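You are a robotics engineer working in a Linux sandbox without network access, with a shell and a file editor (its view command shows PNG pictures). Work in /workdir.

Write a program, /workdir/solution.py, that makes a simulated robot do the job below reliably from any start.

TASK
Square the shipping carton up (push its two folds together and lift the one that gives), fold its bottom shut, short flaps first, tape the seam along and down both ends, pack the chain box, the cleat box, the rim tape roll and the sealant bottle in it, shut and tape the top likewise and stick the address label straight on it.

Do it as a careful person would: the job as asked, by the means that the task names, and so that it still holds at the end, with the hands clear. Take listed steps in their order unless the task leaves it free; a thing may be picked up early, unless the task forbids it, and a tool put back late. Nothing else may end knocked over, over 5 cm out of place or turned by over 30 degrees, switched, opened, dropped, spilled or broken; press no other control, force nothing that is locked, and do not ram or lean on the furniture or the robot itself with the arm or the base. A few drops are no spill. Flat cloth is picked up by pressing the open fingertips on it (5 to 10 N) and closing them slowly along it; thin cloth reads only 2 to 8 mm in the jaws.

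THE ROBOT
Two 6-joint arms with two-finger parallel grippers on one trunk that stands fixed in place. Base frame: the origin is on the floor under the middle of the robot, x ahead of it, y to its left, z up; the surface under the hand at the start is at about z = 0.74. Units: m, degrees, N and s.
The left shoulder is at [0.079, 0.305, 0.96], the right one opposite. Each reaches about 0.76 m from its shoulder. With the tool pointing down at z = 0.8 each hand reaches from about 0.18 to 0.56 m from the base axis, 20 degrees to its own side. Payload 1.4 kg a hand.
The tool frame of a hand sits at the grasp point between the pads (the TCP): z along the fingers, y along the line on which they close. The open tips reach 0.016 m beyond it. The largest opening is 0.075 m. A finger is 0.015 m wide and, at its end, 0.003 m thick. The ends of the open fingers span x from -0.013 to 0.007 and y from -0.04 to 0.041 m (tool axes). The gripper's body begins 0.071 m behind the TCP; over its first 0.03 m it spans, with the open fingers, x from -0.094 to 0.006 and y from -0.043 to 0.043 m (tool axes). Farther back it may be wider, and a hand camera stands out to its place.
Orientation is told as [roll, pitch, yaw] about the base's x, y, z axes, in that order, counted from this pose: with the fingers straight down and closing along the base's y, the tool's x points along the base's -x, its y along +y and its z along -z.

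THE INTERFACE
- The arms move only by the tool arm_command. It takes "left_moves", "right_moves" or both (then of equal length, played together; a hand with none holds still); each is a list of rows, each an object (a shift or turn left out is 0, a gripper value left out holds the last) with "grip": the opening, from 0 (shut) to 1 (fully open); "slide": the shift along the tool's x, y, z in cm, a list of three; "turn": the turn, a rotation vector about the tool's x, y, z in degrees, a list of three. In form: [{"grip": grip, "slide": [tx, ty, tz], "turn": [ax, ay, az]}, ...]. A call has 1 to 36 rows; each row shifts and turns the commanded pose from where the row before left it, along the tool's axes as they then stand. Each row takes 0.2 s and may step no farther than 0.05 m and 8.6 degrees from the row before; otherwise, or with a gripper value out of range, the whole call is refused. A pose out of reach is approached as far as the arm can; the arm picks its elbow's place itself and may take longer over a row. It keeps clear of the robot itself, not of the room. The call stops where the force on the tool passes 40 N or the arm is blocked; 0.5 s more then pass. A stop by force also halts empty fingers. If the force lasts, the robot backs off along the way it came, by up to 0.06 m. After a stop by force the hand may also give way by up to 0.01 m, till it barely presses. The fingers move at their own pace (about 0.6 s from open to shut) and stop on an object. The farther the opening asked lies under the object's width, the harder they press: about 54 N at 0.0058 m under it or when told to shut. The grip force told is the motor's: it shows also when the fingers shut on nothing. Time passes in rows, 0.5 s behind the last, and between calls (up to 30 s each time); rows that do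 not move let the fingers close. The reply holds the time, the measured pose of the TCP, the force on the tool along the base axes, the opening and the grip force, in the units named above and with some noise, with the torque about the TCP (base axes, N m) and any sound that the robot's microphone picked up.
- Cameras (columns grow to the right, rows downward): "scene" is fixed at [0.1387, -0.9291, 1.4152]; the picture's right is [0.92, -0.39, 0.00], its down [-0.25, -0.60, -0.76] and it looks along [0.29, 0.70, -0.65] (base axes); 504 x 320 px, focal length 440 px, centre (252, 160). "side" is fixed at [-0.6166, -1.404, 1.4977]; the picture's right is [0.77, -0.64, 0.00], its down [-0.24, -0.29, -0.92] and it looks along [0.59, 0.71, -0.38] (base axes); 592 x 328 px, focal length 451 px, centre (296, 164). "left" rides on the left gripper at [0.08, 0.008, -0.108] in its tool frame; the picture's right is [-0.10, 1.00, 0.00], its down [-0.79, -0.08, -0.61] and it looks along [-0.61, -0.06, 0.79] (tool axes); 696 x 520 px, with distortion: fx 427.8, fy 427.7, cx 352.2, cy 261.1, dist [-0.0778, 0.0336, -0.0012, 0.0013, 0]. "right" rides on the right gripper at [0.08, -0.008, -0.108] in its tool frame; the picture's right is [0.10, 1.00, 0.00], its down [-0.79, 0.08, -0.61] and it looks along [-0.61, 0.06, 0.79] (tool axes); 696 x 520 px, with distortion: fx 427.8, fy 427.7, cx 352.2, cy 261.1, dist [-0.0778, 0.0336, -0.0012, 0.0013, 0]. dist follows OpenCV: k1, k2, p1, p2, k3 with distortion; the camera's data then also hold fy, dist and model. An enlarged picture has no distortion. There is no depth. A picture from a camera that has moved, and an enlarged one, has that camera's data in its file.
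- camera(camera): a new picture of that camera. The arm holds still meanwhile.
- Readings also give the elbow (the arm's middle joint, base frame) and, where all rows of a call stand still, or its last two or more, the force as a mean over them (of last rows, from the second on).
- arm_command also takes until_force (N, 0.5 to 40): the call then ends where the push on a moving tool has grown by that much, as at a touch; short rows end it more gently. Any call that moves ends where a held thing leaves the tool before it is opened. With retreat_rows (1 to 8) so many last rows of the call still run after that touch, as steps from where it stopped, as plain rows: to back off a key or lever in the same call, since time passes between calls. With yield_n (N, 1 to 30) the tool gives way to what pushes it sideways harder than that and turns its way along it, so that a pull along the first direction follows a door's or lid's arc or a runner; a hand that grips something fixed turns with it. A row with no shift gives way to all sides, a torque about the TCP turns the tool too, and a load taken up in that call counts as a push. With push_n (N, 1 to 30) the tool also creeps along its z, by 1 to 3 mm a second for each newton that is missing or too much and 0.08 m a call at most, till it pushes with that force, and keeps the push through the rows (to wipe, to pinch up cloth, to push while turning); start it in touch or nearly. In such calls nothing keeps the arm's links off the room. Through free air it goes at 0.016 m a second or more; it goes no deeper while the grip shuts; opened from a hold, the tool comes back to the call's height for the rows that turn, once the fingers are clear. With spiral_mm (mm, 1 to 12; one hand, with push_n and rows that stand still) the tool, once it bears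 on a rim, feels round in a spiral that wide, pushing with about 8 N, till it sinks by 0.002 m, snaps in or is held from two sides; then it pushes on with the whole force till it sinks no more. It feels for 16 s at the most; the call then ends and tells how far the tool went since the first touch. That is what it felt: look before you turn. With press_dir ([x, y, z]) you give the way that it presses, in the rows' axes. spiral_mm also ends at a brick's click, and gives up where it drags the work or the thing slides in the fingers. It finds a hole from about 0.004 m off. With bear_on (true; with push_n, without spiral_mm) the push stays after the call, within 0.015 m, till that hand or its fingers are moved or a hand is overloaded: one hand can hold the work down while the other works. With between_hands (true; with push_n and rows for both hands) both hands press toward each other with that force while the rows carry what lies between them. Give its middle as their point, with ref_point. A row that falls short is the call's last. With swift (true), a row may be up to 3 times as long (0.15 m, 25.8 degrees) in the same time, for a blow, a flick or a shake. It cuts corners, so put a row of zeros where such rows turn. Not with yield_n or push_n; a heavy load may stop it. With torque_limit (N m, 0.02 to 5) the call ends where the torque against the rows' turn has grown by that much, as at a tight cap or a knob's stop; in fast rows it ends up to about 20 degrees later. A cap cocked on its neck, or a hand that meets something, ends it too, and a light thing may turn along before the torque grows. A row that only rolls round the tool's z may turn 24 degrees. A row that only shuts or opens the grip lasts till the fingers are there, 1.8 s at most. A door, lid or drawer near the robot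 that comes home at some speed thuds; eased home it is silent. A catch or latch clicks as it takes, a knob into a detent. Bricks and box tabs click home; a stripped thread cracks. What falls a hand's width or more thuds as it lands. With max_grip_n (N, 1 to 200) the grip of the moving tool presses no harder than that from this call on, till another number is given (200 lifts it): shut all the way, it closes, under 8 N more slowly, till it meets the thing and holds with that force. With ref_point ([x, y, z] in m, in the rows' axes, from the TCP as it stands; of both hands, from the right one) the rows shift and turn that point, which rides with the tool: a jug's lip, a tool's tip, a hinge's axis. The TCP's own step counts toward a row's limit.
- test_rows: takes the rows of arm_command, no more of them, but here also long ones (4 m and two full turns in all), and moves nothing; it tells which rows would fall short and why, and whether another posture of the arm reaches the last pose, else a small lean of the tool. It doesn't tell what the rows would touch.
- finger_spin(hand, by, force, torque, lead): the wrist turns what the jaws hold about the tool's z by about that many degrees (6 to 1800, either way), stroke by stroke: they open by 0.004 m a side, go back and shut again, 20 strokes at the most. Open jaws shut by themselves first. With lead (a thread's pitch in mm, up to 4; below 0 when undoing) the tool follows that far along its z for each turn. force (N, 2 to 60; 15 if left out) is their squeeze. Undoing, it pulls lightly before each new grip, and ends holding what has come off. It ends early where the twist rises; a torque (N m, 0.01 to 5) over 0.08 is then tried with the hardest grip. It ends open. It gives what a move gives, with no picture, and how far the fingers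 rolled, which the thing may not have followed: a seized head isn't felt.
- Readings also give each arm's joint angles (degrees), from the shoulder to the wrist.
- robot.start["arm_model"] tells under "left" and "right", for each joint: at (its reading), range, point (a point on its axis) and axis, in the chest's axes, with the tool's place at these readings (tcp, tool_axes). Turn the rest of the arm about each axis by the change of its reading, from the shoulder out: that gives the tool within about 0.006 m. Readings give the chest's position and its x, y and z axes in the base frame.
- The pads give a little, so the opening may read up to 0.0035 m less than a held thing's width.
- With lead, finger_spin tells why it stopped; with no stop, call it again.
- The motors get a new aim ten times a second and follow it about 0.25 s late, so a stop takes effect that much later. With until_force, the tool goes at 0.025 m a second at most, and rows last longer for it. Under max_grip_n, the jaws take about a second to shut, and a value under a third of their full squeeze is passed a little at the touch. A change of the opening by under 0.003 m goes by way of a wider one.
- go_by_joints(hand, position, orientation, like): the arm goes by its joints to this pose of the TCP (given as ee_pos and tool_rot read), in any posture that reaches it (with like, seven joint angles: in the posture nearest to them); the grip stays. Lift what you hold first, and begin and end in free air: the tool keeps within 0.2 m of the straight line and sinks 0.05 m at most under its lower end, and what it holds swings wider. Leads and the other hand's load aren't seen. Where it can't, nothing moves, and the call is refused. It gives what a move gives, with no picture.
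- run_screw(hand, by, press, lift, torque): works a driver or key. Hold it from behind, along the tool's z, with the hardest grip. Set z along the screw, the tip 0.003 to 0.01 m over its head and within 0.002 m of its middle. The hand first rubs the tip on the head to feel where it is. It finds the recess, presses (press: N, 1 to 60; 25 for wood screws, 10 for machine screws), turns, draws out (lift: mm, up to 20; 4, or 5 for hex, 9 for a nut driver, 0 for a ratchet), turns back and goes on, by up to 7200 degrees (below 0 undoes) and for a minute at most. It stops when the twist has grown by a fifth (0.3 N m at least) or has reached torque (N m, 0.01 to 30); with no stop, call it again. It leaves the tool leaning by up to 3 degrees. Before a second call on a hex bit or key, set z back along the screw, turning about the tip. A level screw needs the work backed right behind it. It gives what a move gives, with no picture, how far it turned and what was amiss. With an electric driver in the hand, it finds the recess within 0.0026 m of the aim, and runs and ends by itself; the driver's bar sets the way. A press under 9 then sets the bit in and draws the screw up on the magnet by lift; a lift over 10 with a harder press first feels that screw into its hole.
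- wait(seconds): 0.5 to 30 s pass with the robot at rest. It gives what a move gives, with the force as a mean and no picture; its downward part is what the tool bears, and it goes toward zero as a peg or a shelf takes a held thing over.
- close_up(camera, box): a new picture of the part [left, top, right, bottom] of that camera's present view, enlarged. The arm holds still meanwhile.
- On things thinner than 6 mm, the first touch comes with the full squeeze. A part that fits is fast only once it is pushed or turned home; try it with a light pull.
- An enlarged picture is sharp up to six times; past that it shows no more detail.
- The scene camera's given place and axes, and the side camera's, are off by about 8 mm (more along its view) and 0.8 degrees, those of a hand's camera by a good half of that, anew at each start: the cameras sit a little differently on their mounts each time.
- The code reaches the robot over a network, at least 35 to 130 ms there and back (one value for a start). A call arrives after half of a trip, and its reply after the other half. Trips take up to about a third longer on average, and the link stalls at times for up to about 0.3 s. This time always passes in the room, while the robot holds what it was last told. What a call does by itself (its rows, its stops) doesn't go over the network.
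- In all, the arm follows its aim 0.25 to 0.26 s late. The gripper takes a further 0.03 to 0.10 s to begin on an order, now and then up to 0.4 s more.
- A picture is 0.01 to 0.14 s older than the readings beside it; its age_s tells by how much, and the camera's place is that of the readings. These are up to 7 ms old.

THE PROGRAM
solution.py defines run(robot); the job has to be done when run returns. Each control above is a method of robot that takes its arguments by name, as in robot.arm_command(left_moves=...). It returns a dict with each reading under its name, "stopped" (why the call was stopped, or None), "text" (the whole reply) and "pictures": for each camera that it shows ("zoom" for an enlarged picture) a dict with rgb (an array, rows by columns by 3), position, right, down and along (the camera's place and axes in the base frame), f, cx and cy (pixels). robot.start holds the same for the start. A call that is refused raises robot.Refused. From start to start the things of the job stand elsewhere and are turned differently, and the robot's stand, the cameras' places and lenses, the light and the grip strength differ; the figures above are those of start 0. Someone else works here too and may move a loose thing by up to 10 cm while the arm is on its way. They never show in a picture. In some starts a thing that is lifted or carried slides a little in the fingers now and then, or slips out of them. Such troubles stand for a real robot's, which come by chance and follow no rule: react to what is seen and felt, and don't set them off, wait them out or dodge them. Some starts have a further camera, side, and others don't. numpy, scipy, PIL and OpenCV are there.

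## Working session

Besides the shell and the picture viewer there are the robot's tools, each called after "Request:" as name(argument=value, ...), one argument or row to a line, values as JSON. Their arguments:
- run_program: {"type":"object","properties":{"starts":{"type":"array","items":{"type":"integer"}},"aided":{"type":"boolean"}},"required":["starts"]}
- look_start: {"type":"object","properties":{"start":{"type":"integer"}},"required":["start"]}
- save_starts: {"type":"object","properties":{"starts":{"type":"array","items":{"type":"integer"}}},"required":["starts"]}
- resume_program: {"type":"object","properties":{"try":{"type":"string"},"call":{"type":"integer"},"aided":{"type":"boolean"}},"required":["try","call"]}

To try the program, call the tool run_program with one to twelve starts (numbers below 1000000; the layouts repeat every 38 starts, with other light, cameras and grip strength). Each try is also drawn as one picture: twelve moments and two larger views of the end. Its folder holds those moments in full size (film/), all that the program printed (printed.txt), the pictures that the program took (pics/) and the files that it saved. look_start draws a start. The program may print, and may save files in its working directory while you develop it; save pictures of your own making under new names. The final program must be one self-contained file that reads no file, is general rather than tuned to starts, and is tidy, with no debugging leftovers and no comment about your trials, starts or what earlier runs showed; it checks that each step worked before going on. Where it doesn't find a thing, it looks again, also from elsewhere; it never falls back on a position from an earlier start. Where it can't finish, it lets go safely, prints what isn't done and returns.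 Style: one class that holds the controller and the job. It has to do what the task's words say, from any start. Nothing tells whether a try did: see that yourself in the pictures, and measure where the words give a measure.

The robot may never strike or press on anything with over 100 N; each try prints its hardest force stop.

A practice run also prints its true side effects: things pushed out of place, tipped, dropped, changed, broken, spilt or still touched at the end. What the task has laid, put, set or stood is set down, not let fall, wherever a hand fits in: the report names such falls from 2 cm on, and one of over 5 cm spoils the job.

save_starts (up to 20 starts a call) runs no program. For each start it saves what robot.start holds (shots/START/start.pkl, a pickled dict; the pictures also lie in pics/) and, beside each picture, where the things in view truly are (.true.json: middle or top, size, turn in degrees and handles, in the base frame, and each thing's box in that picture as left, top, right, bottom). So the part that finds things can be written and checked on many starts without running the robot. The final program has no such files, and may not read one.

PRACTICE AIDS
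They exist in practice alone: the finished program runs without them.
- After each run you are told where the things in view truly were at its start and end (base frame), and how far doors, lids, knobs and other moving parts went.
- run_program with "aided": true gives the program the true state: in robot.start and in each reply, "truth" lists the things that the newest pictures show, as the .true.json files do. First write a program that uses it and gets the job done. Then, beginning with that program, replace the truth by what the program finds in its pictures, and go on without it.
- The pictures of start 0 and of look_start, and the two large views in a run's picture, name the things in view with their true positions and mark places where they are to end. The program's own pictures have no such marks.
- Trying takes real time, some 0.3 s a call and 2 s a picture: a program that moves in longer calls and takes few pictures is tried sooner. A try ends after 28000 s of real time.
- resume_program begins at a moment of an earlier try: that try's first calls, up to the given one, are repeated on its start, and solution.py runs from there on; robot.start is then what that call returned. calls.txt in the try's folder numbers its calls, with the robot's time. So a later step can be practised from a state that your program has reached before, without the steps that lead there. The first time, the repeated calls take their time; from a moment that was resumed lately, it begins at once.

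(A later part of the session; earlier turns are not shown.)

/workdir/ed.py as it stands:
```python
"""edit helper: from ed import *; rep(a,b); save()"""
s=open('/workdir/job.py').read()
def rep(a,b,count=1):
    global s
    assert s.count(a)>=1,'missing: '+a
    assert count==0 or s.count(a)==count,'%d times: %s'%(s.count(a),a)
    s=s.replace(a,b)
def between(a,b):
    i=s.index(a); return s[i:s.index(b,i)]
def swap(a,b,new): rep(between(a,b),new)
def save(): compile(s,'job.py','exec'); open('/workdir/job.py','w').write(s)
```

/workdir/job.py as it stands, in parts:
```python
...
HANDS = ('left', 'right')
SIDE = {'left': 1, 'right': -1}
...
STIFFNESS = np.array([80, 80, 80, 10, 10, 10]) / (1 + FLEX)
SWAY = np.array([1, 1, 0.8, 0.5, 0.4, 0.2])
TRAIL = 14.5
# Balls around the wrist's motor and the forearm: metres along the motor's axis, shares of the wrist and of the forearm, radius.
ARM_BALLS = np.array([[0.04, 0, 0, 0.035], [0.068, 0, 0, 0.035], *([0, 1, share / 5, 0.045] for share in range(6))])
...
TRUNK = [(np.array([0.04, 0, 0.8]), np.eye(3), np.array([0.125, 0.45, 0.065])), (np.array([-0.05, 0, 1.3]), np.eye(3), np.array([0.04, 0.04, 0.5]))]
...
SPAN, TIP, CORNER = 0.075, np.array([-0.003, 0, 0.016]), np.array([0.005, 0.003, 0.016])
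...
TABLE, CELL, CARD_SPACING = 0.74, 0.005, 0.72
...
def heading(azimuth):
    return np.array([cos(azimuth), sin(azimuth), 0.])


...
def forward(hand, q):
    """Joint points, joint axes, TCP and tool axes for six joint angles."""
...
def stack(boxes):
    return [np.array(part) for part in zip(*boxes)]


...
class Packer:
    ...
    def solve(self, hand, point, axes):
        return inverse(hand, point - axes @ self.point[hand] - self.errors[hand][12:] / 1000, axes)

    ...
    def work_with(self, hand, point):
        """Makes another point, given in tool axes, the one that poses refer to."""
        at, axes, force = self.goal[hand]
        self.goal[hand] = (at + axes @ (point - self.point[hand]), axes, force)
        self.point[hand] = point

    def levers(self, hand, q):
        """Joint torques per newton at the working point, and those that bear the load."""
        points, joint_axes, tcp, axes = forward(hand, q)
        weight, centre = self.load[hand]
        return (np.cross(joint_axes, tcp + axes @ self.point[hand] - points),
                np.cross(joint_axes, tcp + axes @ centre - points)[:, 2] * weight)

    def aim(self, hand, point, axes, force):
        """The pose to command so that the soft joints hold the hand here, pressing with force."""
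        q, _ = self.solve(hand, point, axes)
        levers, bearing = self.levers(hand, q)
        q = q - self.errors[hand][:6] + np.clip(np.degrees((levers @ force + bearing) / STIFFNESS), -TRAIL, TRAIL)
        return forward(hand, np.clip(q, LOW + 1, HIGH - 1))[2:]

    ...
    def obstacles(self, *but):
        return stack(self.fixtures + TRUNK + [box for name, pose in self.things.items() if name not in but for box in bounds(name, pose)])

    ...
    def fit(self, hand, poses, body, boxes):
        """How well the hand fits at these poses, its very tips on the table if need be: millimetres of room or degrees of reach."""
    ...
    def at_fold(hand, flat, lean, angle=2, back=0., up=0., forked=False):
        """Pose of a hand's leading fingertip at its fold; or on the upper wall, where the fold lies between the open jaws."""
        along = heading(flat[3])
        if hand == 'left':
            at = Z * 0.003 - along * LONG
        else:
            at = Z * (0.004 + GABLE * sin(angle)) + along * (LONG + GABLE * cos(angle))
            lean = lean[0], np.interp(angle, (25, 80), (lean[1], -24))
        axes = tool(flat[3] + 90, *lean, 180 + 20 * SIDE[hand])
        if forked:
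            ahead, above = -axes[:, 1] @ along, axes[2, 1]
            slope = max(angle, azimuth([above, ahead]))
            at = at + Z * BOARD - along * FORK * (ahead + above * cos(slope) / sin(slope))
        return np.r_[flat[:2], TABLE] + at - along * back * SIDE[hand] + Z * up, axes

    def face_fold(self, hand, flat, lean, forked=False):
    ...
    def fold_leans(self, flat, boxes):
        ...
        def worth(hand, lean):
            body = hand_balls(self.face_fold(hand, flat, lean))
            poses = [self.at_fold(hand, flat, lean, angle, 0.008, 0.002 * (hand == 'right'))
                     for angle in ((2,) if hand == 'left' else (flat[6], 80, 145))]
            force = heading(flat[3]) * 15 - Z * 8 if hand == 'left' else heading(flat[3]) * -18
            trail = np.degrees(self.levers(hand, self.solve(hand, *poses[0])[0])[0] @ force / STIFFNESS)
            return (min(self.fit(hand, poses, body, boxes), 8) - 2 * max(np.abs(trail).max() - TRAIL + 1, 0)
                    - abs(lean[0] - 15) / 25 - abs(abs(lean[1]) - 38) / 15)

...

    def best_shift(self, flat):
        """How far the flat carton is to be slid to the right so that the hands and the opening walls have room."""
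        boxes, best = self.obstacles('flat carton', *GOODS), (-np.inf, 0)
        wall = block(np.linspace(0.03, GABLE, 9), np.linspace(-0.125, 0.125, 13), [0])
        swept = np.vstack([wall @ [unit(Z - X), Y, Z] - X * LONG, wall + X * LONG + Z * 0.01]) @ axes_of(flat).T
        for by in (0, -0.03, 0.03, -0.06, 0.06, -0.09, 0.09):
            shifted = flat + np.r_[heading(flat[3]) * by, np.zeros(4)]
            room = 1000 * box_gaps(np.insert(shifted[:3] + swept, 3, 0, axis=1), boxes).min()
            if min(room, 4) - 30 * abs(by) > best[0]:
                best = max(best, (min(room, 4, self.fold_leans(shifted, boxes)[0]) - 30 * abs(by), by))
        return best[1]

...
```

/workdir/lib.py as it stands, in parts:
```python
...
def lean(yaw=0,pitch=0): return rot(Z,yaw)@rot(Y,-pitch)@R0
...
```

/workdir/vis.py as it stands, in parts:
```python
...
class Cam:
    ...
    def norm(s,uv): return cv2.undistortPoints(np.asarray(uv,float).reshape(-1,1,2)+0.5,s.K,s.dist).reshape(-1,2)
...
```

```bash
cd /workdir && sed -n 1398,1514p job.py; cat tmp/tr.py; cat solution.py
```

```text
    @staticmethod
    def hold(name, pose, yaw, lean, sideways, offset=0., rise=0.):
        """Pose of the fingertips that hold one of the goods from above, by offset beyond its middle and by rise higher than usual."""
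        height = 2 * extents(name, pose)[2]
        depth = min(GOODS[name][0][2], height - 0.01) + 0.01 * (abs(sin(sideways)) - max(sin(lean), 0)) - rise
        return np.r_[pose[:2], TABLE + height - depth] + heading(yaw) * offset, tool(yaw, lean, sideways, 0)

    def best_grasp(self, hand, name, pose, style, boxes, width=None):
        """The best way for a hand to hold one of the goods in this style."""
        options, width = [], width or 2 * extents(name, pose)[1]
        yaws = [pose[3] + 180 * (style[0] > 0)] if pose[4] else range(0, 360, 15) if name in ROUND else [pose[3], pose[3] + 180]
        for play in (0.018, 0.01):
            body = hand_balls(width + play)
            for yaw in yaws:
                at, axes = self.hold(name, pose, yaw, *style)
                room = self.fit(hand, [(at, axes), (at + Z * 0.07, axes)], body, boxes)
                if room > -50:
                    room = min(room, 1000 * self.clutter_gap(self.balls(hand, self.solve(hand, at, axes)[0], body)) + 3)
                options.append((min(room, 6) + 200 * (play - 0.018), width + play, at, axes))
        worth, opening, at, axes = max(options, key=lambda option: option[0])
        balls = goods_balls(name, pose)
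        return SimpleNamespace(hand=hand, name=name, worth=worth, pose=(at, axes), home=None, way=-Z * 0.05, width=width, opening=opening,
                               play=0.009, squeeze=25, cargo=np.c_[TIP + (balls[:, :3] - at) @ axes, balls[:, 3]],
                               load=(GOODS[name][1], TIP + (pose[:3] - at) @ axes))

    def packing_grasp(self, name, pose, boxes):
        return self.best_grasp('right', name, pose, PACKING[name][2], boxes, PACKING[name][3])

    def any_grasps(self, name):
        """All ways to take one of the goods, each with the style of setting it down upright, the best first."""
        pose, boxes, ways = self.things[name], self.obstacles(name), []
        for hand, (taking, putting) in itertools.product(HANDS, STYLES[bool(pose[4]) + 2 * bool(pose[5])]):
            grasp = self.best_grasp(hand, name, pose, taking, boxes)
            grasp.worth -= abs(taking[0]) / 40 + abs(taking[1]) / 10
            ways.append((grasp, putting))
        return sorted(ways, key=lambda way: -way[0].worth)

    def set_aside(self, name, zones, worth):
        """Moves one of the goods to the free place outside the zones that is worth most, and sets it upright there; tells whether
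        there was such a place."""
        boxes, height, places = self.obstacles(name), GOODS[name][0][2], []
        others = [part[1:] for part in boxes]
        for x, y, yaw in block(np.arange(self.front + 0.035, 0.6, 0.02), np.arange(-0.4, 0.5, 0.02), [0] if name in ROUND else range(0, 180, 30)):
            pose = np.array([x, y, TABLE + height, yaw, 0, 0])
            balls = goods_balls(name, pose)
            room = min(box_gaps(balls, others).min(), self.clutter_gap(balls))
            if room > 0.012 and balls[:, 0].min() > self.front + 0.005 and (not zones or box_gaps(balls, stack(zones)).min() > 0.008):
                places.append((200 * min(room, 0.04) + worth(pose), pose))
        ways, tried, tipped = self.any_grasps(name), set(), self.things[name][4:].any()
        for grasp, style in ways:
            if (grasp.hand, style) in tried or grasp.worth < min(0, ways[0][0].worth - 2):
                continue
            tried.add((grasp.hand, style))
            best = -np.inf, None
            for merit, pose in sorted(places, key=lambda place: -place[0]):
                if merit + 4 > best[0]:
                    there = self.best_grasp(grasp.hand, name, pose, style, boxes)
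                    if there.worth > 0 and not zones:
                        there.worth = min(there.worth, max(self.packing_grasp(name, pose, boxes).worth, 0.1 * tipped))
                    if there.worth > 0:
                        best = max(best, (merit + there.worth, there.pose), key=lambda option: option[0])
            if best[1]:
                self.take(grasp)
                self.put(grasp.hand, *best[1])
                self.find_lost()
                return True
        return False

    def clear(self):
        """Moves the goods that lie where the carton is to be worked on, and tells how far the carton is to be slid first."""
        def zones(name):
            height = 2 * GOODS[name][0][2]
            return [(SPOT, turn(Z, SEAM), np.array([0.185, 0.15, 0.3])),
                    (flat[:3] + heading(flat[3]) * (GABLE + by) / 2, axes_of(flat), np.array([0.21 + height + abs(by) / 2, 0.108 + height, 0.3]))]

        flat = self.things['flat carton']
        by = self.best_shift(flat) if flat[6] <= 7 else 0
        for _ in range(2 * len(GOODS)):
            names = [name for name in GOODS if box_gaps(goods_balls(name, self.things[name]), stack(zones(name))).min() < 0]
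            if not names:
                return by
            name = max(names, key=lambda name: self.any_grasps(name)[0][0].worth)
            start = self.look_for(name)
            if not self.set_aside(name, zones(name), lambda pose: 30 * min(np.linalg.norm(pose[:2] - HANDOVER[:2]), 0.12)
                                  - 10 * np.linalg.norm(pose[:2] - start[:2])):
                break
        raise Trouble('the table cannot be cleared')

    def pack(self, name):
        """Brings one of the goods to where the right hand can take it, and puts it into the carton."""
        def nearness(pose):
            return -10 * np.linalg.norm(pose[:2] - HANDOVER[:2])

        (along, across, height), (turned, *lean), _, _ = PACKING[name]
        if name in self.things:
            self.ready()
            self.look_for(name)
        for _ in range(6):
            if name not in self.things:
                return
            grasp = self.packing_grasp(name, self.things[name], self.obstacles(name))
            if grasp.worth < -1 or self.things[name][4:].any():
                if not self.set_aside(name, [], nearness):
                    other = max(set(GOODS) & set(self.things) - {name} or {name}, key=lambda other: nearness(self.things[other]))
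                    self.look_for(other)
                    self.set_aside(other, [(HANDOVER, np.eye(3), np.array([0.14, 0.11, 0.3]))], nearness)
                continue
            top, seam = self.carton
            self.take(grasp)
            self.put('right', np.r_[top[:2], TABLE + height] + heading(seam) * along + heading(seam - 90) * across,
                     tool(seam + turned, *lean, 0), 0.22 - height + extents(name, grasp.lying)[2], 0.012 + 0.006 * self.failures)
            self.find_lost()
        raise Trouble(f'the {name} does not get into the carton')

    # ---- the tape gun ----

from dry import *
for st in map(int,sys.argv[1:]):
    D=Dry(st); D.survey(); 
    for g in GOODS: del D.things[g]
    flat=D.things['flat carton']; by=D.best_shift(flat); flat=flat+np.r_[heading(flat[3])*by,np.zeros(4)]
    w,leans=D.fold_leans(flat,D.obstacles('flat carton')); out=[]
    for h,F in(('left',heading(flat[3])*15-Z*8),('right',heading(flat[3])*-17.5)):
        D.face_fold(h,flat,leans[h]); p,R=D.at_fold(h,flat,leans[h]); q,m=D.solve(h,p,R); t,A=Packer.aim(D,h,p,R,F)
        out+=[leans[h],np.round(np.degrees(D.levers(h,q)[0]@F/STIFFNESS),1),'%.0fmm %.0fdeg'%(1000*np.linalg.norm(t-forward(h,q)[2]),np.linalg.norm(turn_between(R,A)))]
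    print(st,by,'%.1f'%w,*out)
import sys; sys.path.insert(0,'/workdir')
from dev import *
def run(robot):
    Dev(robot,tries=4).run()
```

```bash
cd /workdir && sed -n 1818,1882p job.py; cat dev.py | head -120; ls runs | tail -30 | tr '\n' ' '
```

```text
    # ---- the job ----

    def back_off(self, hand):
        """Opens the jaws if they pinch something, and draws the hand back and up; out of the carton, straight up."""
        point, axes, _ = self.goal[hand]
        ways = [Z * 0.05]
        if hand not in self.held:
            self.unload(hand)
            ways.insert(0, -axes[:, 2] * 0.04)
            if self.reading[hand + '_grasp_force'] > 3 and self.opening(hand) > 0.001:
                self.grip(hand, self.opening(hand) / SPAN + 0.2)
        if 'carton' in self.things and (np.abs((point - self.carton[0]) @ turn(Z, self.carton[1]))[:2] < [LONG, SHORT]).all():
            ways = [Z * 0.03] * int((self.carton[0][2] + FLAP + 0.07 - point[2]) / 0.03)
        for by in ways:
            if self.margin(hand, [(self.goal[hand][0] + by, axes)]) > 2:
                with contextlib.suppress(Trouble):
                    self.shift(hand, by, step=0.015)

    def let_go(self):
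        """Eases off, puts back what the hands hold and takes them away."""
        with contextlib.suppress(Trouble):
            self.move({hand: [self.pose(hand)] for hand in HANDS}, step=0.01)
        for hand in HANDS:
            self.back_off(hand)
        for hand in sorted(HANDS, key=lambda hand: hand in self.held):
            if hand in self.held:
                self.put_back(hand)
            self.rest(hand)

    def steps(self):
        short, long = functools.partial(self.ready, 2), functools.partial(self.ready, 4)
        return [('look over the table', self.survey), ('make room', self.clear), ('square the carton up', self.square),
                ('stand it on its head', self.ready), ('fold the short bottom flaps', short), ('fold the long bottom flaps', long),
                ('tape the bottom', self.tape), ('turn the carton over', self.turn_over),
                *((f'pack the {name}', functools.partial(self.pack, name)) for name in GOODS),
                ('fold the short top flaps', short), ('fold the long top flaps', long), ('tape the top', self.tape),
                ('stick the label on', self.label)]

    def attempt(self, title, step):
        """Tries a step a few times, clearing up after each failure; tells whether it is done."""
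        for self.failures in range(6):
            try:
                if self.failures:
                    self.let_go()
                    self.find_lost()
                step()
                return True
            except Trouble as trouble:
                print(f'Trying to {title}: {trouble}')
        return False

    def run(self):
        steps = self.steps()
        while steps and self.attempt(*steps[0]):
            steps.pop(0)
        for _ in range(3):
            with contextlib.suppress(Trouble):
                self.let_go()
                break
        self.undone += [title for title, _ in steps]
        print('Not done: ' + ', '.join(self.undone) if self.undone else 'The carton is packed, taped and labelled.')


def run(robot):
    Packer(robot).run()
"""practice wrapper: logging, truth, resume"""
import os; os.environ['OMP_NUM_THREADS']=os.environ['OPENBLAS_NUM_THREADS']='1'
import sys,time,pickle,traceback,copy; sys.path.insert(0,'/workdir')
from job import *
import job
cv2.setNumThreads(1)
np.set_printoptions(precision=3,suppress=True,linewidth=200)
_log=open('log.txt','w')
_tr=open('trace.txt','w')
def trace(*a): _tr.write(' '.join(str(x) for x in a)+'\n'); _tr.flush()
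def log(*a): _log.write(' '.join(str(x) for x in a)+'\n'); _log.flush(); trace(*a)
job.print=log
def loads(path):
    out=[]
    with open(path,'rb') as f:
        while True:
            try: out.append(pickle.load(f))
            except EOFError: return out
def dump(name,x):
    with open(name,'ab') as f: pickle.dump(x,f)
mm=lambda v:np.round(np.asarray(v)*1000).astype(int).tolist()
class Dev(Packer):
    spoil=None; loud=(); first=0; last=99; tries=4
    def __init__(s,robot,resume=None,**kw):
        s.truth={}; s.now={}; s.n=0; s.index=0; s.step=''
        super().__init__(robot)
        if resume:
            name,f,*new=resume; s.__dict__.update(pickle.load(open(f'/workdir/runs/{name}/state{f}.pkl','rb'))); s.first=(new or [f])[0]
            if s.gun_home is None: s.gun_home=s.things.get('tape gun')
            if s.former is None and 'carton' in s.things: s.former=s.things['carton'].copy()
            log('resumed',s.t,robot.start.get('t'))
        s.t0=time.time(); s.__dict__.update(kw); s.learn(robot.start); pickle.dump(robot.start,open('start.pkl','wb'))
    def learn(s,r):
        if 'truth' in r:
            s.now={t['name'].replace('shipping carton ',''):t for t in r['truth']}; s.truth.update(s.now)
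    def call(s,control,**kw):
        r=super().call(control,**kw); s.n+=1; s.learn(r)
        if control=='go_by_joints': log('   resync',kw['hand'],r.get('stopped'))
        return r
    def steps(s): s.index=s.first; return super().steps()[s.first:s.last+1]
    def attempt(s,title,step):
        s.t=s.reading['t']; s.step=title
        pickle.dump({k:v for k,v in s.__dict__.items() if k not in('robot','reading','now','loud','last','tries','fits','spoil')},open(f'state{s.index}.pkl','wb'))
        log('== %d %s [call %d, t %.0f, real %.0f, cpu %.0f]'%(s.index,title,s.n,s.t,time.time()-s.t0,time.process_time())); count=[0]
        def wrapped():
            count[0]+=1
            if count[0]>s.tries: raise SystemExit
            try: step()
            except Trouble as e: log('   !! TROUBLE',[f'{f.name}:{f.lineno}' for f in traceback.extract_tb(e.__traceback__) if 'job.py' in f.filename]); s.report('at',HANDS); s.angles(); raise
        ok=super().attempt(title,wrapped); s.angles(); s.index+=1
        if s.index>s.last: s.t=s.reading['t']; pickle.dump({k:v for k,v in s.__dict__.items() if k not in('robot','reading','now','loud','last','tries','fits','spoil')},open(f'state{s.index}.pkl','wb')); log('== end call',s.n)
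        return ok
    def let_go(s):
        try: super().let_go()
        except Trouble as e: log('   !! LET_GO',e,[f'{f.name}:{f.lineno}' for f in traceback.extract_tb(e.__traceback__) if 'job.py' in f.filename]); raise
    def run(s):
        try: super().run()
        except SystemExit: log('gave up')
        except Exception: log(traceback.format_exc())
        import resource; log('finished t %.0f real %.0f cpu %.0f mem %d'%(s.reading['t'],time.time()-s.t0,time.process_time(),resource.getrusage(0).ru_maxrss//1024))
    def line(s,tag,hands):
        t='   [%d] %s'%(s.n,tag)
        for h in hands:
            p,R=s.pose(h); g=s.goal[h]
            t+=' |%s %s e%s a%.0f F%s'%(h[0],mm(p),mm(p-g[0]),np.linalg.norm(turn_between(R,g[1])),np.round(s.felt(h)).astype(int).tolist())+(' w%.0f'%(s.opening(h)*1000) if s.opening(h)>.0005 else '')
        for l in s.reading.get('text','').split('\n'):
            if l and not l.startswith(('t:','left_','right_','chest','left joints','right joints','stops so far','stopped in')): t+=' // '+l[:90]
        return t.replace(', ',' ')
    def report(s,tag,hands): log(s.line(tag,hands))
    def move(s,ways,*a,**kw):
        super().move(ways,*a,**kw); f=sys._getframe(1); names=[]
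        while f.f_code.co_name in('go','shift','travel','move','settle','roll','lead','unrolls','hop','take_round','rest','push','<listcomp>'): names.append(f.f_code.co_name); f=f.f_back
        fn=f.f_code.co_name
        if 'rest' in names or fn=='peer': return
        if s.spoil and s.spoil(s,fn,f): s.spoil=None; raise Trouble('spoilt on purpose')
        if fn=='lay_strip' and s.load['right'][0]>4 and 'right' in ways: return s.gun()
        g=lambda *ks:' '+' '.join('%s%.0f'%(k[0],s.now[k]['now']) for k in ks if k in s.now)
        end='top' if s.index>7 else 'bottom'
        trace(s.line(fn+':%d'%f.f_lineno,ways)+(g('right wall') if fn in('open_up','bend_over') else g(*[k+' '+end+' flap' for k in('left','right','back','front')]) if fn in('fold','hold_down') else ''))
    def angles(s):
        t=' '.join('%s=%.0f'%(k[0]+k.split()[1][0].upper(),v['now']) for k,v in sorted(s.now.items(),key=lambda a:a[0].split()[1:]+a[0].split()[:1]) if 'now' in v and k.split()[0] in('left','right','front','back'))
        c=s.now.get('shipping carton'); log('       ',t,c and (mm(c['centre']),c['yaw'],c['tilt']))
    def view_of(s,camera,picture):
        v=super().view_of(camera,picture); v.n=s.n
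        if s.n: dump('views.pkl',(s.n,camera,{k:x for k,x in picture.items() if k!='rgb'},{k:x for k,x in s.reading.items() if k not in('pictures','truth')}))
        return v
    def refine(s,*a,**k):
        r=super().refine(*a,**k); s.fits=getattr(s,'fits',[])[-20:]+[r]
        f=sys._getframe(1).f_code.co_name
        if f in('glance','check_unmoved','check'):
            s.note(a[0],a[3],[a[1]],()); s.show(f,r,len(a[3]))
        return r
    offset=NONE
    def versus(s,name,pose):
        t=s.truth.get({'tape gun':'red tape gun','flat carton':'shipping carton','carton':'shipping carton','loose label':'address label'}.get(name,name))
        if not t: return ''
        if name=='carton':
            A=axes_of(pose); d=min((pose[:3]+A@(k*SHORT*(Y*cos(pose[7])+X*sin(pose[7]))+Z*(pose[6]+WALL/2)+Y*pose[8]/2)-t['centre'] for k in(1,-1)),key=np.linalg.norm)
        else: d=pose[:3]-t['centre']
        return 'err %s %.1f'%(mm(d-s.offset),0 if name in ROUND else wrap(pose[3]-t['yaw'],180))+(' tilt %s'%t['tilt'] if t.get('tilt') and name!='carton' else '')
    def note(s,name,views,guesses,a):
        dump('finds.pkl',dict(n=s.n,name=name,views=[(v.n,v.camera) for v in views],guesses=guesses,args=a,things=copy.deepcopy(s.things),errors=dict(s.errors),mount=s.mount,fixtures=s.fixtures,truth=s.truth))
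    def show(s,tag,f,n):
        pose=f.pose
        log(('   [%d] %s %s %dv %.2f/%d u%.1f %s %.0f %s %s'%(s.n,tag,f.name,n,f.share,f.visible,1000*f.unsure,mm(pose[:3]),pose[3],np.round(pose[7:]*np.r_[1,1000,1,1,1,1]).astype(int).tolist() if f.name=='carton' else 'TIPPED%s'%pose[4:] if f.name in GOODS and pose[4:].any() else '',s.versus(f.name,pose))).replace(', ',' '))
    def find(s,name,views,guesses,*a):
        s.fits=[]; s.note(name,views,guesses,a); ok=super().find(name,views,guesses,*a)
        s.show('found' if ok else 'MISSED',max(s.fits,key=lambda f:f.worth),len(views)); s.fits=[]
        return ok
    def calibrate(s,*a):
        f=super().calibrate(*a); s.show('calib',f,len(a[1])); return f
    def recalibrate(s,*a):
        super().recalibrate(*a)
        if 'shipping carton' in s.truth: s.offset=(s.things['flat carton'][:3]-s.truth['shipping carton']['centre'])*[1,1,0]
        log('   recalib',mm(s.offset),*[np.round(s.errors[h][[0,1,2,3,4,5,12,13,14]],1).tolist() for h in HANDS]); log('   ',*[k.split()[-2 if 'box' in k else -1]+s.versus(k,p)[3:].replace(', ',' ') for k,p in s.things.items()])
    def map_table(s,v):
        super().map_table(v); log('   front %.3f'%s.front); cv2.imwrite('bare.png',np.clip(s.bare[::-1,::-1]*4000,0,255).astype(np.uint8))
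    def take(s,g):
        log('   take',g.hand,g.name,mm(g.pose[0]),'open',mm(g.opening),'worth %.1f'%g.worth); super().take(g)
    def put(s,hand,point,*a):
070_start4 071_start15 072_start15 073_start15 074_start39 074_start40 074_start41 074_start43 074_start44 074_start45 074_start46 074_start47 074_start48 074_start49 074_start51 074_start55 075_start44 076_start43 077_start56 077_start57 077_start58 077_start60 077_start65 077_start67 077_start69 077_start77 077_start81 077_start83 077_start85 077_start93 
```

```bash
cd /workdir && cat > e1.py <<'EOF'
from ed import *
rep('''        """Pose of a hand's leading fingertip at its fold; or on the upper wall, where the fold lies between the open jaws."""
        along = heading(flat[3])
''','''        """Pose of a hand's leading fingertip at its fold; or on the upper wall, where the fold lies between the open jaws.
        The lean's third number is the distance from the fold's middle."""
        along, (*lean, aside) = heading(flat[3]), lean
''')
rep('''        return np.r_[flat[:2], TABLE] + at - along * back * SIDE[hand] + Z * up, axes
''','''        return np.r_[flat[:2], TABLE] + at - along * back * SIDE[hand] + heading(flat[3] + 90) * aside + Z * up, axes
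''')
swap('''            trail = np.degrees(self.levers(hand, self.solve(hand, *poses[0])[0])[0] @ force / STIFFNESS)
''','''    def best_shift(''','''            q = self.solve(hand, *poses[0])[0]
            trail = np.degrees(self.levers(hand, q)[0] @ force / STIFFNESS)
            lead = np.linalg.norm(self.aim(hand, *poses[0], force)[0] - forward(hand, q)[2])
            return (min(self.fit(hand, poses, body, boxes), 8) - 2 * max(np.abs(trail).max() - TRAIL + 1, 0) - 300 * max(lead - LEAD, 0)
                    - abs(lean[0] - 15) / 25 - abs(abs(lean[1]) - 38) / 15 + self.failures * self.random.normal(0, 0.3))

        options = []
        for aside in (0, -0.03, 0.03):
            best = {}
            for hand, sideways in (('left', (26, 32, 38, 44)), ('right', range(-50, -20, 5))):
                best[hand] = max((worth(hand, lean), lean) for lean in itertools.product(range(0, 46, 5), sideways, [aside]))
                self.work_with(hand, TIP)
            options.append((min(value for value, _ in best.values()) - 40 * abs(aside), {hand: lean for hand, (_, lean) in best.items()}))
        return max(options, key=lambda option: option[0])

''')
rep('''TRAIL = 14.5
''','''# How far a joint (degrees) and the hand (metres) may trail the command before the arm counts as blocked.
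TRAIL, LEAD = 14.5, 0.105
''')
save()
EOF
python3 e1.py; (./py tmp/tr.py $(seq 0 18) > tmp/tr1.txt &  ./py tmp/tr.py $(seq 19 37) > tmp/tr2.txt; wait); cat tmp/tr1.txt tmp/tr2.txt | sed 's/\[[^]]*\]//g'
```

```text
0 0 4.2 (30, 32, 0)  101mm 13deg (45, -35, 0)  101mm 25deg
1 0 7.7 (20, 38, 0)  60mm 10deg (15, -40, 0)  77mm 20deg
2 0 6.9 (15, 32, 0)  76mm 11deg (30, -45, 0)  70mm 17deg
3 0 6.4 (20, 38, 0)  75mm 10deg (40, -35, 0)  97mm 23deg
4 0 3.2 (35, 26, -0.03)  84mm 14deg (45, -40, -0.03)  92mm 24deg
5 0 3.7 (20, 38, 0.03)  83mm 12deg (10, -35, 0.03)  71mm 19deg
6 -0.06 5.4 (20, 38, -0.03)  45mm 8deg (45, -35, -0.03)  99mm 25deg
7 0 2.6 (20, 38, -0.03)  67mm 9deg (45, -35, -0.03)  101mm 25deg
8 0 6.5 (20, 38, -0.03)  94mm 12deg (15, -40, -0.03)  76mm 18deg
9 0.09 7.0 (20, 32, 0)  90mm 11deg (20, -30, 0)  102mm 24deg
10 -0.03 4.6 (40, 32, -0.03)  67mm 13deg (30, -30, -0.03)  102mm 24deg
11 0 6.6 (30, 26, 0)  65mm 13deg (40, -35, 0)  95mm 24deg
12 -0.09 -4.8 (20, 38, -0.03)  48mm 9deg (45, -30, -0.03)  101mm 26deg
13 0 6.4 (25, 38, -0.03)  99mm 14deg (15, -40, -0.03)  77mm 19deg
14 -0.09 5.6 (20, 38, 0)  54mm 10deg (30, -45, 0)  84mm 22deg
15 -0.09 2.5 (20, 38, 0)  60mm 11deg (45, -35, 0)  101mm 25deg
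16 -0.06 4.2 (20, 38, 0.03)  48mm 9deg (45, -40, 0.03)  101mm 23deg
17 0 4.1 (30, 38, -0.03)  101mm 13deg (45, -35, -0.03)  102mm 25deg
18 0 1.0 (35, 32, -0.03)  120mm 17deg (15, -40, -0.03)  82mm 19deg
19 0 5.7 (30, 38, -0.03)  105mm 13deg (15, -35, -0.03)  95mm 22deg
20 0 7.1 (25, 32, 0)  102mm 14deg (15, -40, 0)  84mm 18deg
21 0 4.5 (20, 38, 0)  56mm 8deg (45, -40, 0)  93mm 24deg
22 0 7.2 (20, 38, 0)  79mm 11deg (30, -35, 0)  89mm 23deg
23 -0.03 2.5 (40, 32, -0.03)  66mm 14deg (30, -30, -0.03)  96mm 22deg
24 0.03 6.0 (45, 26, 0)  82mm 16deg (40, -40, 0)  92mm 24deg
25 -0.06 3.4 (20, 38, 0)  53mm 8deg (40, -40, 0)  92mm 24deg
26 -0.03 0.4 (40, 32, -0.03)  77mm 15deg (35, -30, -0.03)  93mm 20deg
27 0 4.5 (20, 38, 0)  71mm 9deg (45, -35, 0)  103mm 25deg
28 -0.03 -5.4 (15, 32, -0.03)  72mm 10deg (40, -25, -0.03)  119mm 26deg
29 -0.06 6.9 (20, 38, 0)  47mm 9deg (40, -40, 0)  99mm 23deg
30 -0.09 5.2 (20, 38, 0)  46mm 8deg (45, -35, 0)  100mm 25deg
31 0 6.8 (20, 38, 0)  47mm 8deg (20, -45, 0)  82mm 22deg
32 -0.06 3.6 (20, 38, 0.03)  48mm 9deg (45, -40, 0.03)  97mm 23deg
33 0 6.1 (20, 38, -0.03)  71mm 9deg (25, -35, -0.03)  95mm 23deg
34 -0.03 3.8 (20, 38, 0)  44mm 9deg (20, -25, 0)  104mm 25deg
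35 0.03 7.0 (25, 38, 0)  79mm 11deg (35, -35, 0)  100mm 23deg
36 -0.09 0.6 (45, 26, 0)  85mm 17deg (15, -25, 0)  101mm 19deg
37 -0.03 2.3 (40, 32, -0.03)  77mm 14deg (30, -30, -0.03)  104mm 23deg
```

```bash
cd /workdir && cat > e1.py <<'EOF'
from ed import *
rep("for aside in (0, -0.03, 0.03):","for aside in (0, -0.02, -0.04, 0.03):")
rep("TRAIL, LEAD = 14.5, 0.105","TRAIL, LEAD = 14.5, 0.11")
rep('''        return stack(self.fixtures + TRUNK + [box''','''        offset = np.mean([self.errors[hand][12:] for hand in HANDS], axis=0) / 1000
        trunk = [(centre + offset, axes, half) for centre, axes, half in TRUNK]
        return stack(self.fixtures + trunk + [box''')
save()
EOF
python3 e1.py; grep -n TRUNK job.py; (./py tmp/tr.py $(seq 0 18) > tmp/tr1.txt &  ./py tmp/tr.py $(seq 19 37) > tmp/tr2.txt; wait); cat tmp/tr1.txt tmp/tr2.txt | sed 's/\[[^]]*\]//g'; python3 tmp/sq.py 077 | cut -c1-200
```

```text
32:TRUNK = [(np.array([0.04, 0, 0.8]), np.eye(3), np.array([0.125, 0.45, 0.065])), (np.array([-0.05, 0, 1.3]), np.eye(3), np.array([0.04, 0.04, 0.5]))]
574:        trunk = [(centre + offset, axes, half) for centre, axes, half in TRUNK]
0 0 4.2 (30, 32, 0)  101mm 13deg (45, -35, 0)  101mm 25deg
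1 0 7.7 (20, 38, 0)  60mm 10deg (15, -40, 0)  77mm 20deg
2 0 6.9 (15, 32, 0)  76mm 11deg (30, -45, 0)  70mm 17deg
3 0 6.4 (20, 38, -0.02)  70mm 10deg (30, -35, -0.02)  94mm 23deg
4 0 3.6 (40, 26, -0.02)  88mm 15deg (45, -35, -0.02)  101mm 25deg
5 0 3.7 (20, 38, 0.03)  83mm 12deg (10, -35, 0.03)  71mm 19deg
6 -0.06 6.0 (20, 38, 0)  49mm 8deg (35, -30, 0)  104mm 25deg
7 0 3.6 (25, 38, -0.02)  72mm 10deg (45, -35, -0.02)  101mm 25deg
8 0 6.9 (30, 38, 0)  110mm 15deg (30, -40, 0)  83mm 19deg
9 0.09 7.0 (20, 32, 0)  90mm 11deg (20, -30, 0)  102mm 24deg
10 0 3.3 (20, 38, -0.04)  52mm 8deg (45, -30, -0.04)  106mm 26deg
11 0 6.6 (30, 26, 0)  65mm 13deg (40, -35, 0)  95mm 24deg
12 -0.09 -3.6 (20, 38, -0.04)  49mm 9deg (45, -30, -0.04)  100mm 26deg
13 0 6.8 (25, 38, -0.02)  102mm 14deg (15, -40, -0.02)  77mm 19deg
14 -0.09 5.6 (20, 38, 0)  54mm 10deg (30, -45, 0)  84mm 22deg
15 -0.09 2.5 (20, 38, 0)  60mm 11deg (45, -35, 0)  101mm 25deg
16 -0.06 5.1 (20, 38, 0.03)  48mm 9deg (45, -35, 0.03)  108mm 25deg
17 0 5.1 (35, 32, -0.02)  109mm 15deg (45, -35, -0.02)  103mm 25deg
18 0 5.0 (30, 38, -0.04)  111mm 15deg (15, -40, -0.04)  81mm 19deg
19 0 6.1 (30, 38, -0.02)  108mm 14deg (15, -35, -0.02)  95mm 22deg
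20 0 7.1 (25, 32, 0)  102mm 14deg (15, -40, 0)  84mm 18deg
21 0 4.5 (20, 38, 0)  56mm 8deg (45, -40, 0)  93mm 24deg
22 0 7.2 (20, 38, 0)  79mm 11deg (30, -35, 0)  89mm 23deg
23 -0.03 2.4 (45, 26, -0.02)  73mm 16deg (35, -30, -0.02)  97mm 23deg
24 0.03 6.0 (45, 26, 0)  82mm 16deg (40, -40, 0)  92mm 24deg
25 -0.06 3.5 (20, 38, -0.02)  51mm 9deg (30, -45, -0.02)  83mm 22deg
26 -0.03 0.0 (35, 32, -0.04)  71mm 14deg (35, -30, -0.04)  92mm 20deg
27 0 4.7 (20, 38, 0)  71mm 9deg (45, -35, 0)  103mm 25deg
28 -0.03 -2.0 (15, 26, -0.04)  75mm 11deg (45, -25, -0.04)  118mm 27deg
29 -0.06 6.9 (20, 38, 0)  47mm 9deg (40, -40, 0)  99mm 23deg
30 -0.09 5.2 (20, 38, 0)  46mm 8deg (45, -35, 0)  100mm 25deg
31 0 6.8 (20, 38, 0)  47mm 8deg (20, -45, 0)  82mm 22deg
32 -0.06 3.7 (20, 38, 0.03)  48mm 9deg (45, -35, 0.03)  105mm 25deg
33 0 6.2 (20, 38, -0.02)  73mm 10deg (35, -35, -0.02)  98mm 24deg
34 -0.03 4.4 (20, 38, 0)  44mm 9deg (20, -25, 0)  104mm 25deg
35 0.03 7.0 (25, 38, 0)  79mm 11deg (35, -35, 0)  100mm 23deg
36 -0.09 0.6 (45, 26, 0)  85mm 17deg (15, -25, 0)  101mm 19deg
37 -0.03 4.1 (35, 32, -0.04)  72mm 13deg (45, -35, -0.04)  101mm 24deg
077 56 w 8 dz 1 0 1 0 0 0 0 0 0 lz 3 D 369 368 363 361 356 356 356 356 356 F 9 the arms stopped: stopped in row 2
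077 56 w 9 dz 0 0 1 0 1 0 0 0 1 lz 2 D 371 372 365 363 356 356 356 357 357 F 10 the arms stopped: stopped in row 2
077 56 w 11 dz 0 0 0 0 0 0 0 0 0 lz 1 D 367 367 362 362 357 357 357 357 359 F 11 the arms stopped: stopped in row 2
077 56 w 6 dz 0 0 0 0 1 0 0 0 0 lz 2 D 371 368 365 364 355 356 354 354 355 F 10 the arms stopped: stopped in row 2
077 57 w 8 dz 1 1 1 1 1 0 1 1 3 2 0 lz 3 D 373 370 364 363 355 355 354 355 355 357 358 F 16 the arms stopped: stopped in row 3
077 57 w 9 dz 0 -1 0 -1 -1 -1 -1 0 0 0 -1 lz 3 D 367 367 362 355 355 356 355 355 356 358 358 F 18 the arms stopped: stopped in row 3
077 57 w 11 dz 0 0 0 0 0 0 0 0 0 lz 2 D 367 367 361 360 355 355 355 357 357 F 10 the arms stopped: stopped in row 2
077 57 w 6 dz 1 1 1 1 1 1 1 0 0 1 0 lz 4 D 368 367 360 357 355 354 354 354 356 357 357 F 20 the arms stopped: stopped in row 3
077 58 w 8 dz 0 0 1 0 0 0 0 1 1 1 lz 3 D 365 366 359 358 355 355 356 355 356 356 F 17
077 60 w 11 dz 0 0 1 0 0 0 0 0 0 -1 0 0 lz 1 D 370 370 363 359 356 354 354 354 354 355 355 356 F 18
077 65 w 9 dz -1 -1 0 -1 -1 -1 -1 -2 -2 -4 -4 lz 1 D 374 373 366 366 359 359 358 358 357 359 360 F 18
077 67 w 7 dz 0 -1 0 0 0 0 0 0 1 2 2 lz -1 D 371 371 370 362 358 357 357 356 357 361 360 F 17
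077 69 w 6 dz 1 1 1 1 1 1 1 1 1 2 2 lz 0 D 375 372 366 366 358 358 358 358 359 359 359 F 18
077 77 w 10 dz 0 0 0 0 1 0 0 0 0 0 0 lz 0 D 369 369 364 361 357 355 355 355 356 357 357 F 18
077 81 w 11 dz 0 0 0 0 0 1 -1 -1 -1 -1 -1 -1 lz 2 D 366 366 361 359 352 346 345 342 343 343 344 345 F 17 the carton does not open
077 81 w 11 dz 0 -1 1 0 0 -1 1 0 4 4 4 37 lz 2 D 368 368 364 363 358 355 352 346 343 343 343 252 F 0 a fingertip has slipped over its f
077 81 w 14 dz 0 0 1 0 2 0 0 0 0 -1 -1 -1 lz 1 D 369 368 363 360 353 345 344 345 345 344 346 346 F 20
077 83 w 8 dz -1 -1 -1 -1 0 0 -1 -1 -1 -2 -1 -2 lz 0 D 371 366 366 360 360 355 354 354 354 354 355 356 F 17
077 85 w 10 dz 0 0 0 0 0 0 0 0 0 0 2 2 lz 1 D 376 376 370 368 361 357 356 356 356 357 359 359 F 17
077 93 w 8 dz -1 -1 0 0 0 0 0 0 0 1 1 lz 2 D 372 371 367 365 357 355 355 355 356 358 358 F 17
```

```bash
cd /workdir && grep -n -A60 '== 8 ' runs/077_start65/log.txt | cut -c1-190 | head -50; sed -n 1,60p off.py
```

```text
58:== 8 pack the chain box [call 386, t 903, real 943, cpu 68]
59-   [392] found chain box 3v 1.00/80 u0.4 [393 226 754] 106  err [-4 -1 0] 0.1
60-   take right chain box [393, 226, 751] open 68 worth 3.8
61-   [397] glance chain box 1v 0.46/65 u2.1 [395 222 754] 106  err [-2 -4 0] 0.1
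62-   !! TROUBLE ['pack:1501', 'set_aside:1461', 'take:663', 'glance:1014']
63-   [397] at |l [51 579 977] e[1 -1 -3] a0 F[0 0 2] w75 |r [390 221 806] e[-3 -4 5] a0 F[0 0 -2] w68
64-        bB=90 fB=90 lB=90 fT=1 lT=0 lW=88 None
65-Trying to pack the chain box: the chain box is not where it was
66-   [410] found carton 4v 0.78/490 u0.4 [404 -160 742] 135 [-3 2 2 0 -2 4] err [0 -1 0] -0.1
67-   [416] found chain box 3v 0.84/62 u0.5 [396 226 754] 106  err [-1 0 0] -0.0
68-   take right chain box [396, 226, 751] open 68 worth 3.8
69-   [421] glance chain box 1v 0.36/77 u2.3 [395 222 754] 106  err [-2 -4 0] 0.4
70-   !! TROUBLE ['pack:1501', 'set_aside:1461', 'take:663', 'glance:1014']
71-   [421] at |l [54 581 980] e[4 1 0] a0 F[-1 0 0] w75 |r [393 222 801] e[-3 -4 0] a0 F[0 -1 0] w68
72-        bB=90 fB=90 lB=90 fT=1 lT=0 lW=88 None
73-Trying to pack the chain box: the chain box is not where it was
74-   [434] found carton 4v 0.89/417 u0.7 [404 -159 742] 135 [-2 0 -1 -2 0 2] err [0 0 0] 0.2
75-   [439] found chain box 3v 0.81/107 u0.4 [397 228 754] 106  err [0 1 0] 0.1
76-   take right chain box [397, 228, 751] open 68 worth 3.8
77-   [445] glance chain box 1v 0.34/77 u2.1 [393 239 754] 107  err [-4 12 0] 1.2
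78-   !! TROUBLE ['pack:1501', 'set_aside:1461', 'take:663', 'glance:1014']
79-   [445] at |l [49 578 979] e[-1 -2 -1] a0 F[0 0 1] w75 |r [394 227 799] e[-2 -1 -2] a0 F[0 -1 0] w68
80-        fB=90 lB=90 fT=1 lT=0 lW=88 ([463, -103, 795], -45.0, 90)
81-Trying to pack the chain box: the chain box is not where it was
82-   [458] found carton 4v 0.93/456 u0.3 [404 -160 742] 135 [-3 0 1 -2 2 3] err [1 -1 0] -0.2
83-   [463] found chain box 3v 0.66/127 u0.4 [392 226 754] 286  err [-5 -1 0] -0.0
84-   take right chain box [392, 226, 751] open 68 worth 3.8
85-   [468] glance chain box 1v 0.56/50 u2.2 [391 221 754] 286  err [-6 -5 0] 0.4
86-   !! TROUBLE ['pack:1501', 'set_aside:1461', 'take:676']
87-   [473] at |l [49 578 980] e[-1 -2 0] a0 F[0 0 0] w75 |r [398 238 779] e[6 16 28] a5 F[1 2 -5]
88-        fB=90 lB=90 fT=1 lT=0 lW=88 ([463, -103, 795], -45.0, 90)
89-Trying to pack the chain box: the chain box is not in the jaws as it should be
90-gave up
91-finished t 1203 real 1201 cpu 123 mem 201
"""offline helpers"""
import sys,pickle,time,json,glob; sys.path.insert(0,'/workdir'); sys.path.insert(0,'/workdir/tmp')
from job import *
from lay import things
np.set_printoptions(precision=4,suppress=True,linewidth=200)
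def fake(start): return Packer(SimpleNamespace(start=start))
def draw(P,view,items,scale=1,cmap=None):
    im=view.rgb[...,::-1].copy() if cmap is None else np.dstack([(colour_map(view,cmap)*255).astype(np.uint8)]*3)
    for c in cv2.findContours(255-view.free,cv2.RETR_LIST,cv2.CHAIN_APPROX_NONE)[0]: cv2.polylines(im,[c],True,(255,255,0),1)
    for name,pose in items:
        pl=P.camera_place(view); cs,parts=solids(name,pose); r=render(view.free.shape,pixels(view,pl,cs),cs,parts,pl[0])
        for c in cv2.findContours((r==2).astype(np.uint8),cv2.RETR_LIST,cv2.CHAIN_APPROX_NONE)[0]: cv2.polylines(im,[c],True,(255,0,255),1)
        for p in P.sight(name,pose,view,.004,P.obstacles(name)).at: cv2.circle(im,tuple(np.round(p).astype(int)),1,(0,255,0),-1)
    return cv2.resize(im,None,fx=scale,fy=scale,interpolation=cv2.INTER_AREA)
def sheet(ims,cols,out='/workdir/tmp/m.png'):
    h=max(i.shape[0] for i in ims); w=max(i.shape[1] for i in ims); S=np.zeros((h*-(-len(ims)//cols),w*cols,3),np.uint8)
    for k,i in enumerate(ims): S[k//cols*h:k//cols*h+i.shape[0],k%cols*w:k%cols*w+i.shape[1]]=i
    cv2.imwrite(out,S)
def loads(path):
    out=[]
    with open(path,'rb') as f:
        while True:
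            try: out.append(pickle.load(f))
            except EOFError: return out
class Rec:
    """a run's finds and views, offline"""
    def __init__(s,run):
        s.d=f'/workdir/runs/{run}'; s.finds=loads(s.d+'/finds.pkl'); s.metas=loads(s.d+'/views.pkl'); st=int(run.split('start')[1])
        try: s.start=pickle.load(open(s.d+'/start.pkl','rb'))
        except FileNotFoundError: s.start=pickle.load(open(f'/workdir/shots/{st}/start.pkl','rb'))
        s.P=fake(s.start); files=sorted(glob.glob(f'{s.d}/pics/*.png'),key=lambda f:int(f.split('/')[-1].split('_')[0])); files=[f for f in files if '/000_' not in f]
        s.metas=[m for k,m in enumerate(s.metas) if sum(o[0]==m[0] for o in s.metas)==1]; s.files=files
    def view(s,n,cam):
        P=s.P
        if n==0: P.reading=s.start; return P.view_of(cam,s.start['pictures'][cam])
        k=[k for k,m in enumerate(s.metas) if m[0]==n and m[1]==cam][0]; _,_,meta,P.reading=s.metas[k]
        f=sorted(glob.glob(f'{s.d}/pics/*.png'),key=lambda f:int(f.split('/')[-1].split('_')[0]))[k-len(s.metas)]
        return P.view_of(cam,dict(meta,rgb=cv2.imread(f)[...,::-1].copy()))
    def pick(s,name=None,n=None,k=0):
        f=[f for f in s.finds if name in(None,f['name']) and n in(None,f['n'])][k]; P=s.P
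        P.errors=dict(f['errors']); P.mount=dict(f['mount']); P.things={k:v.copy() for k,v in f['things'].items()}; P.fixtures=f['fixtures']
        f['v']=[s.view(*v) for v in f['views']]
        return f
def crop(P,view,name,pose,size=220,cmap=None,pad=1.5,lines=True):
    pl=P.camera_place(view); cs,parts=solids(name,pose); sp=pixels(view,pl,cs); H,W=view.free.shape
    c=(sp.max(0)+sp.min(0))/2; half=max(np.ptp(sp,axis=0).max()/2*pad,12)
    if not(0<c[0]<W and 0<c[1]<H): return None
    k=size/2/half; M=np.array([[k,0,size/2-k*c[0]],[0,k,size/2-k*c[1]]])
    src=view.rgb[...,::-1].copy() if cmap is None else np.dstack([(colour_map(view,cmap)*255).astype(np.uint8)]*3)
    im=cv2.warpAffine(src,M,(size,size),flags=cv2.INTER_LINEAR); T=lambda p:p@M[:,:2].T+M[:,2]
    if lines:
        r=render((size,size),T(sp),cs,parts,pl[0])
        for q in cv2.findContours((r==2).astype(np.uint8),cv2.RETR_LIST,cv2.CHAIN_APPROX_NONE)[0]: cv2.polylines(im,[q],True,(255,0,255),1)
        s=P.sight(name,pose,view,.004,P.obstacles(name))
        for p in (T(s.at) if len(s.at) else []): cv2.circle(im,tuple(np.round(p).astype(int)),1,(0,255,0),-1)
        cv2.putText(im,'%d/%d'%(len(s.at),s.visible),(2,12),0,.45,(0,255,255),1)
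    return im
def tpose(f,name):
    t=f['truth'][{'tape gun':'red tape gun'}.get(name,name)]; return np.r_[t['centre'],t['yaw'],0,0]
```

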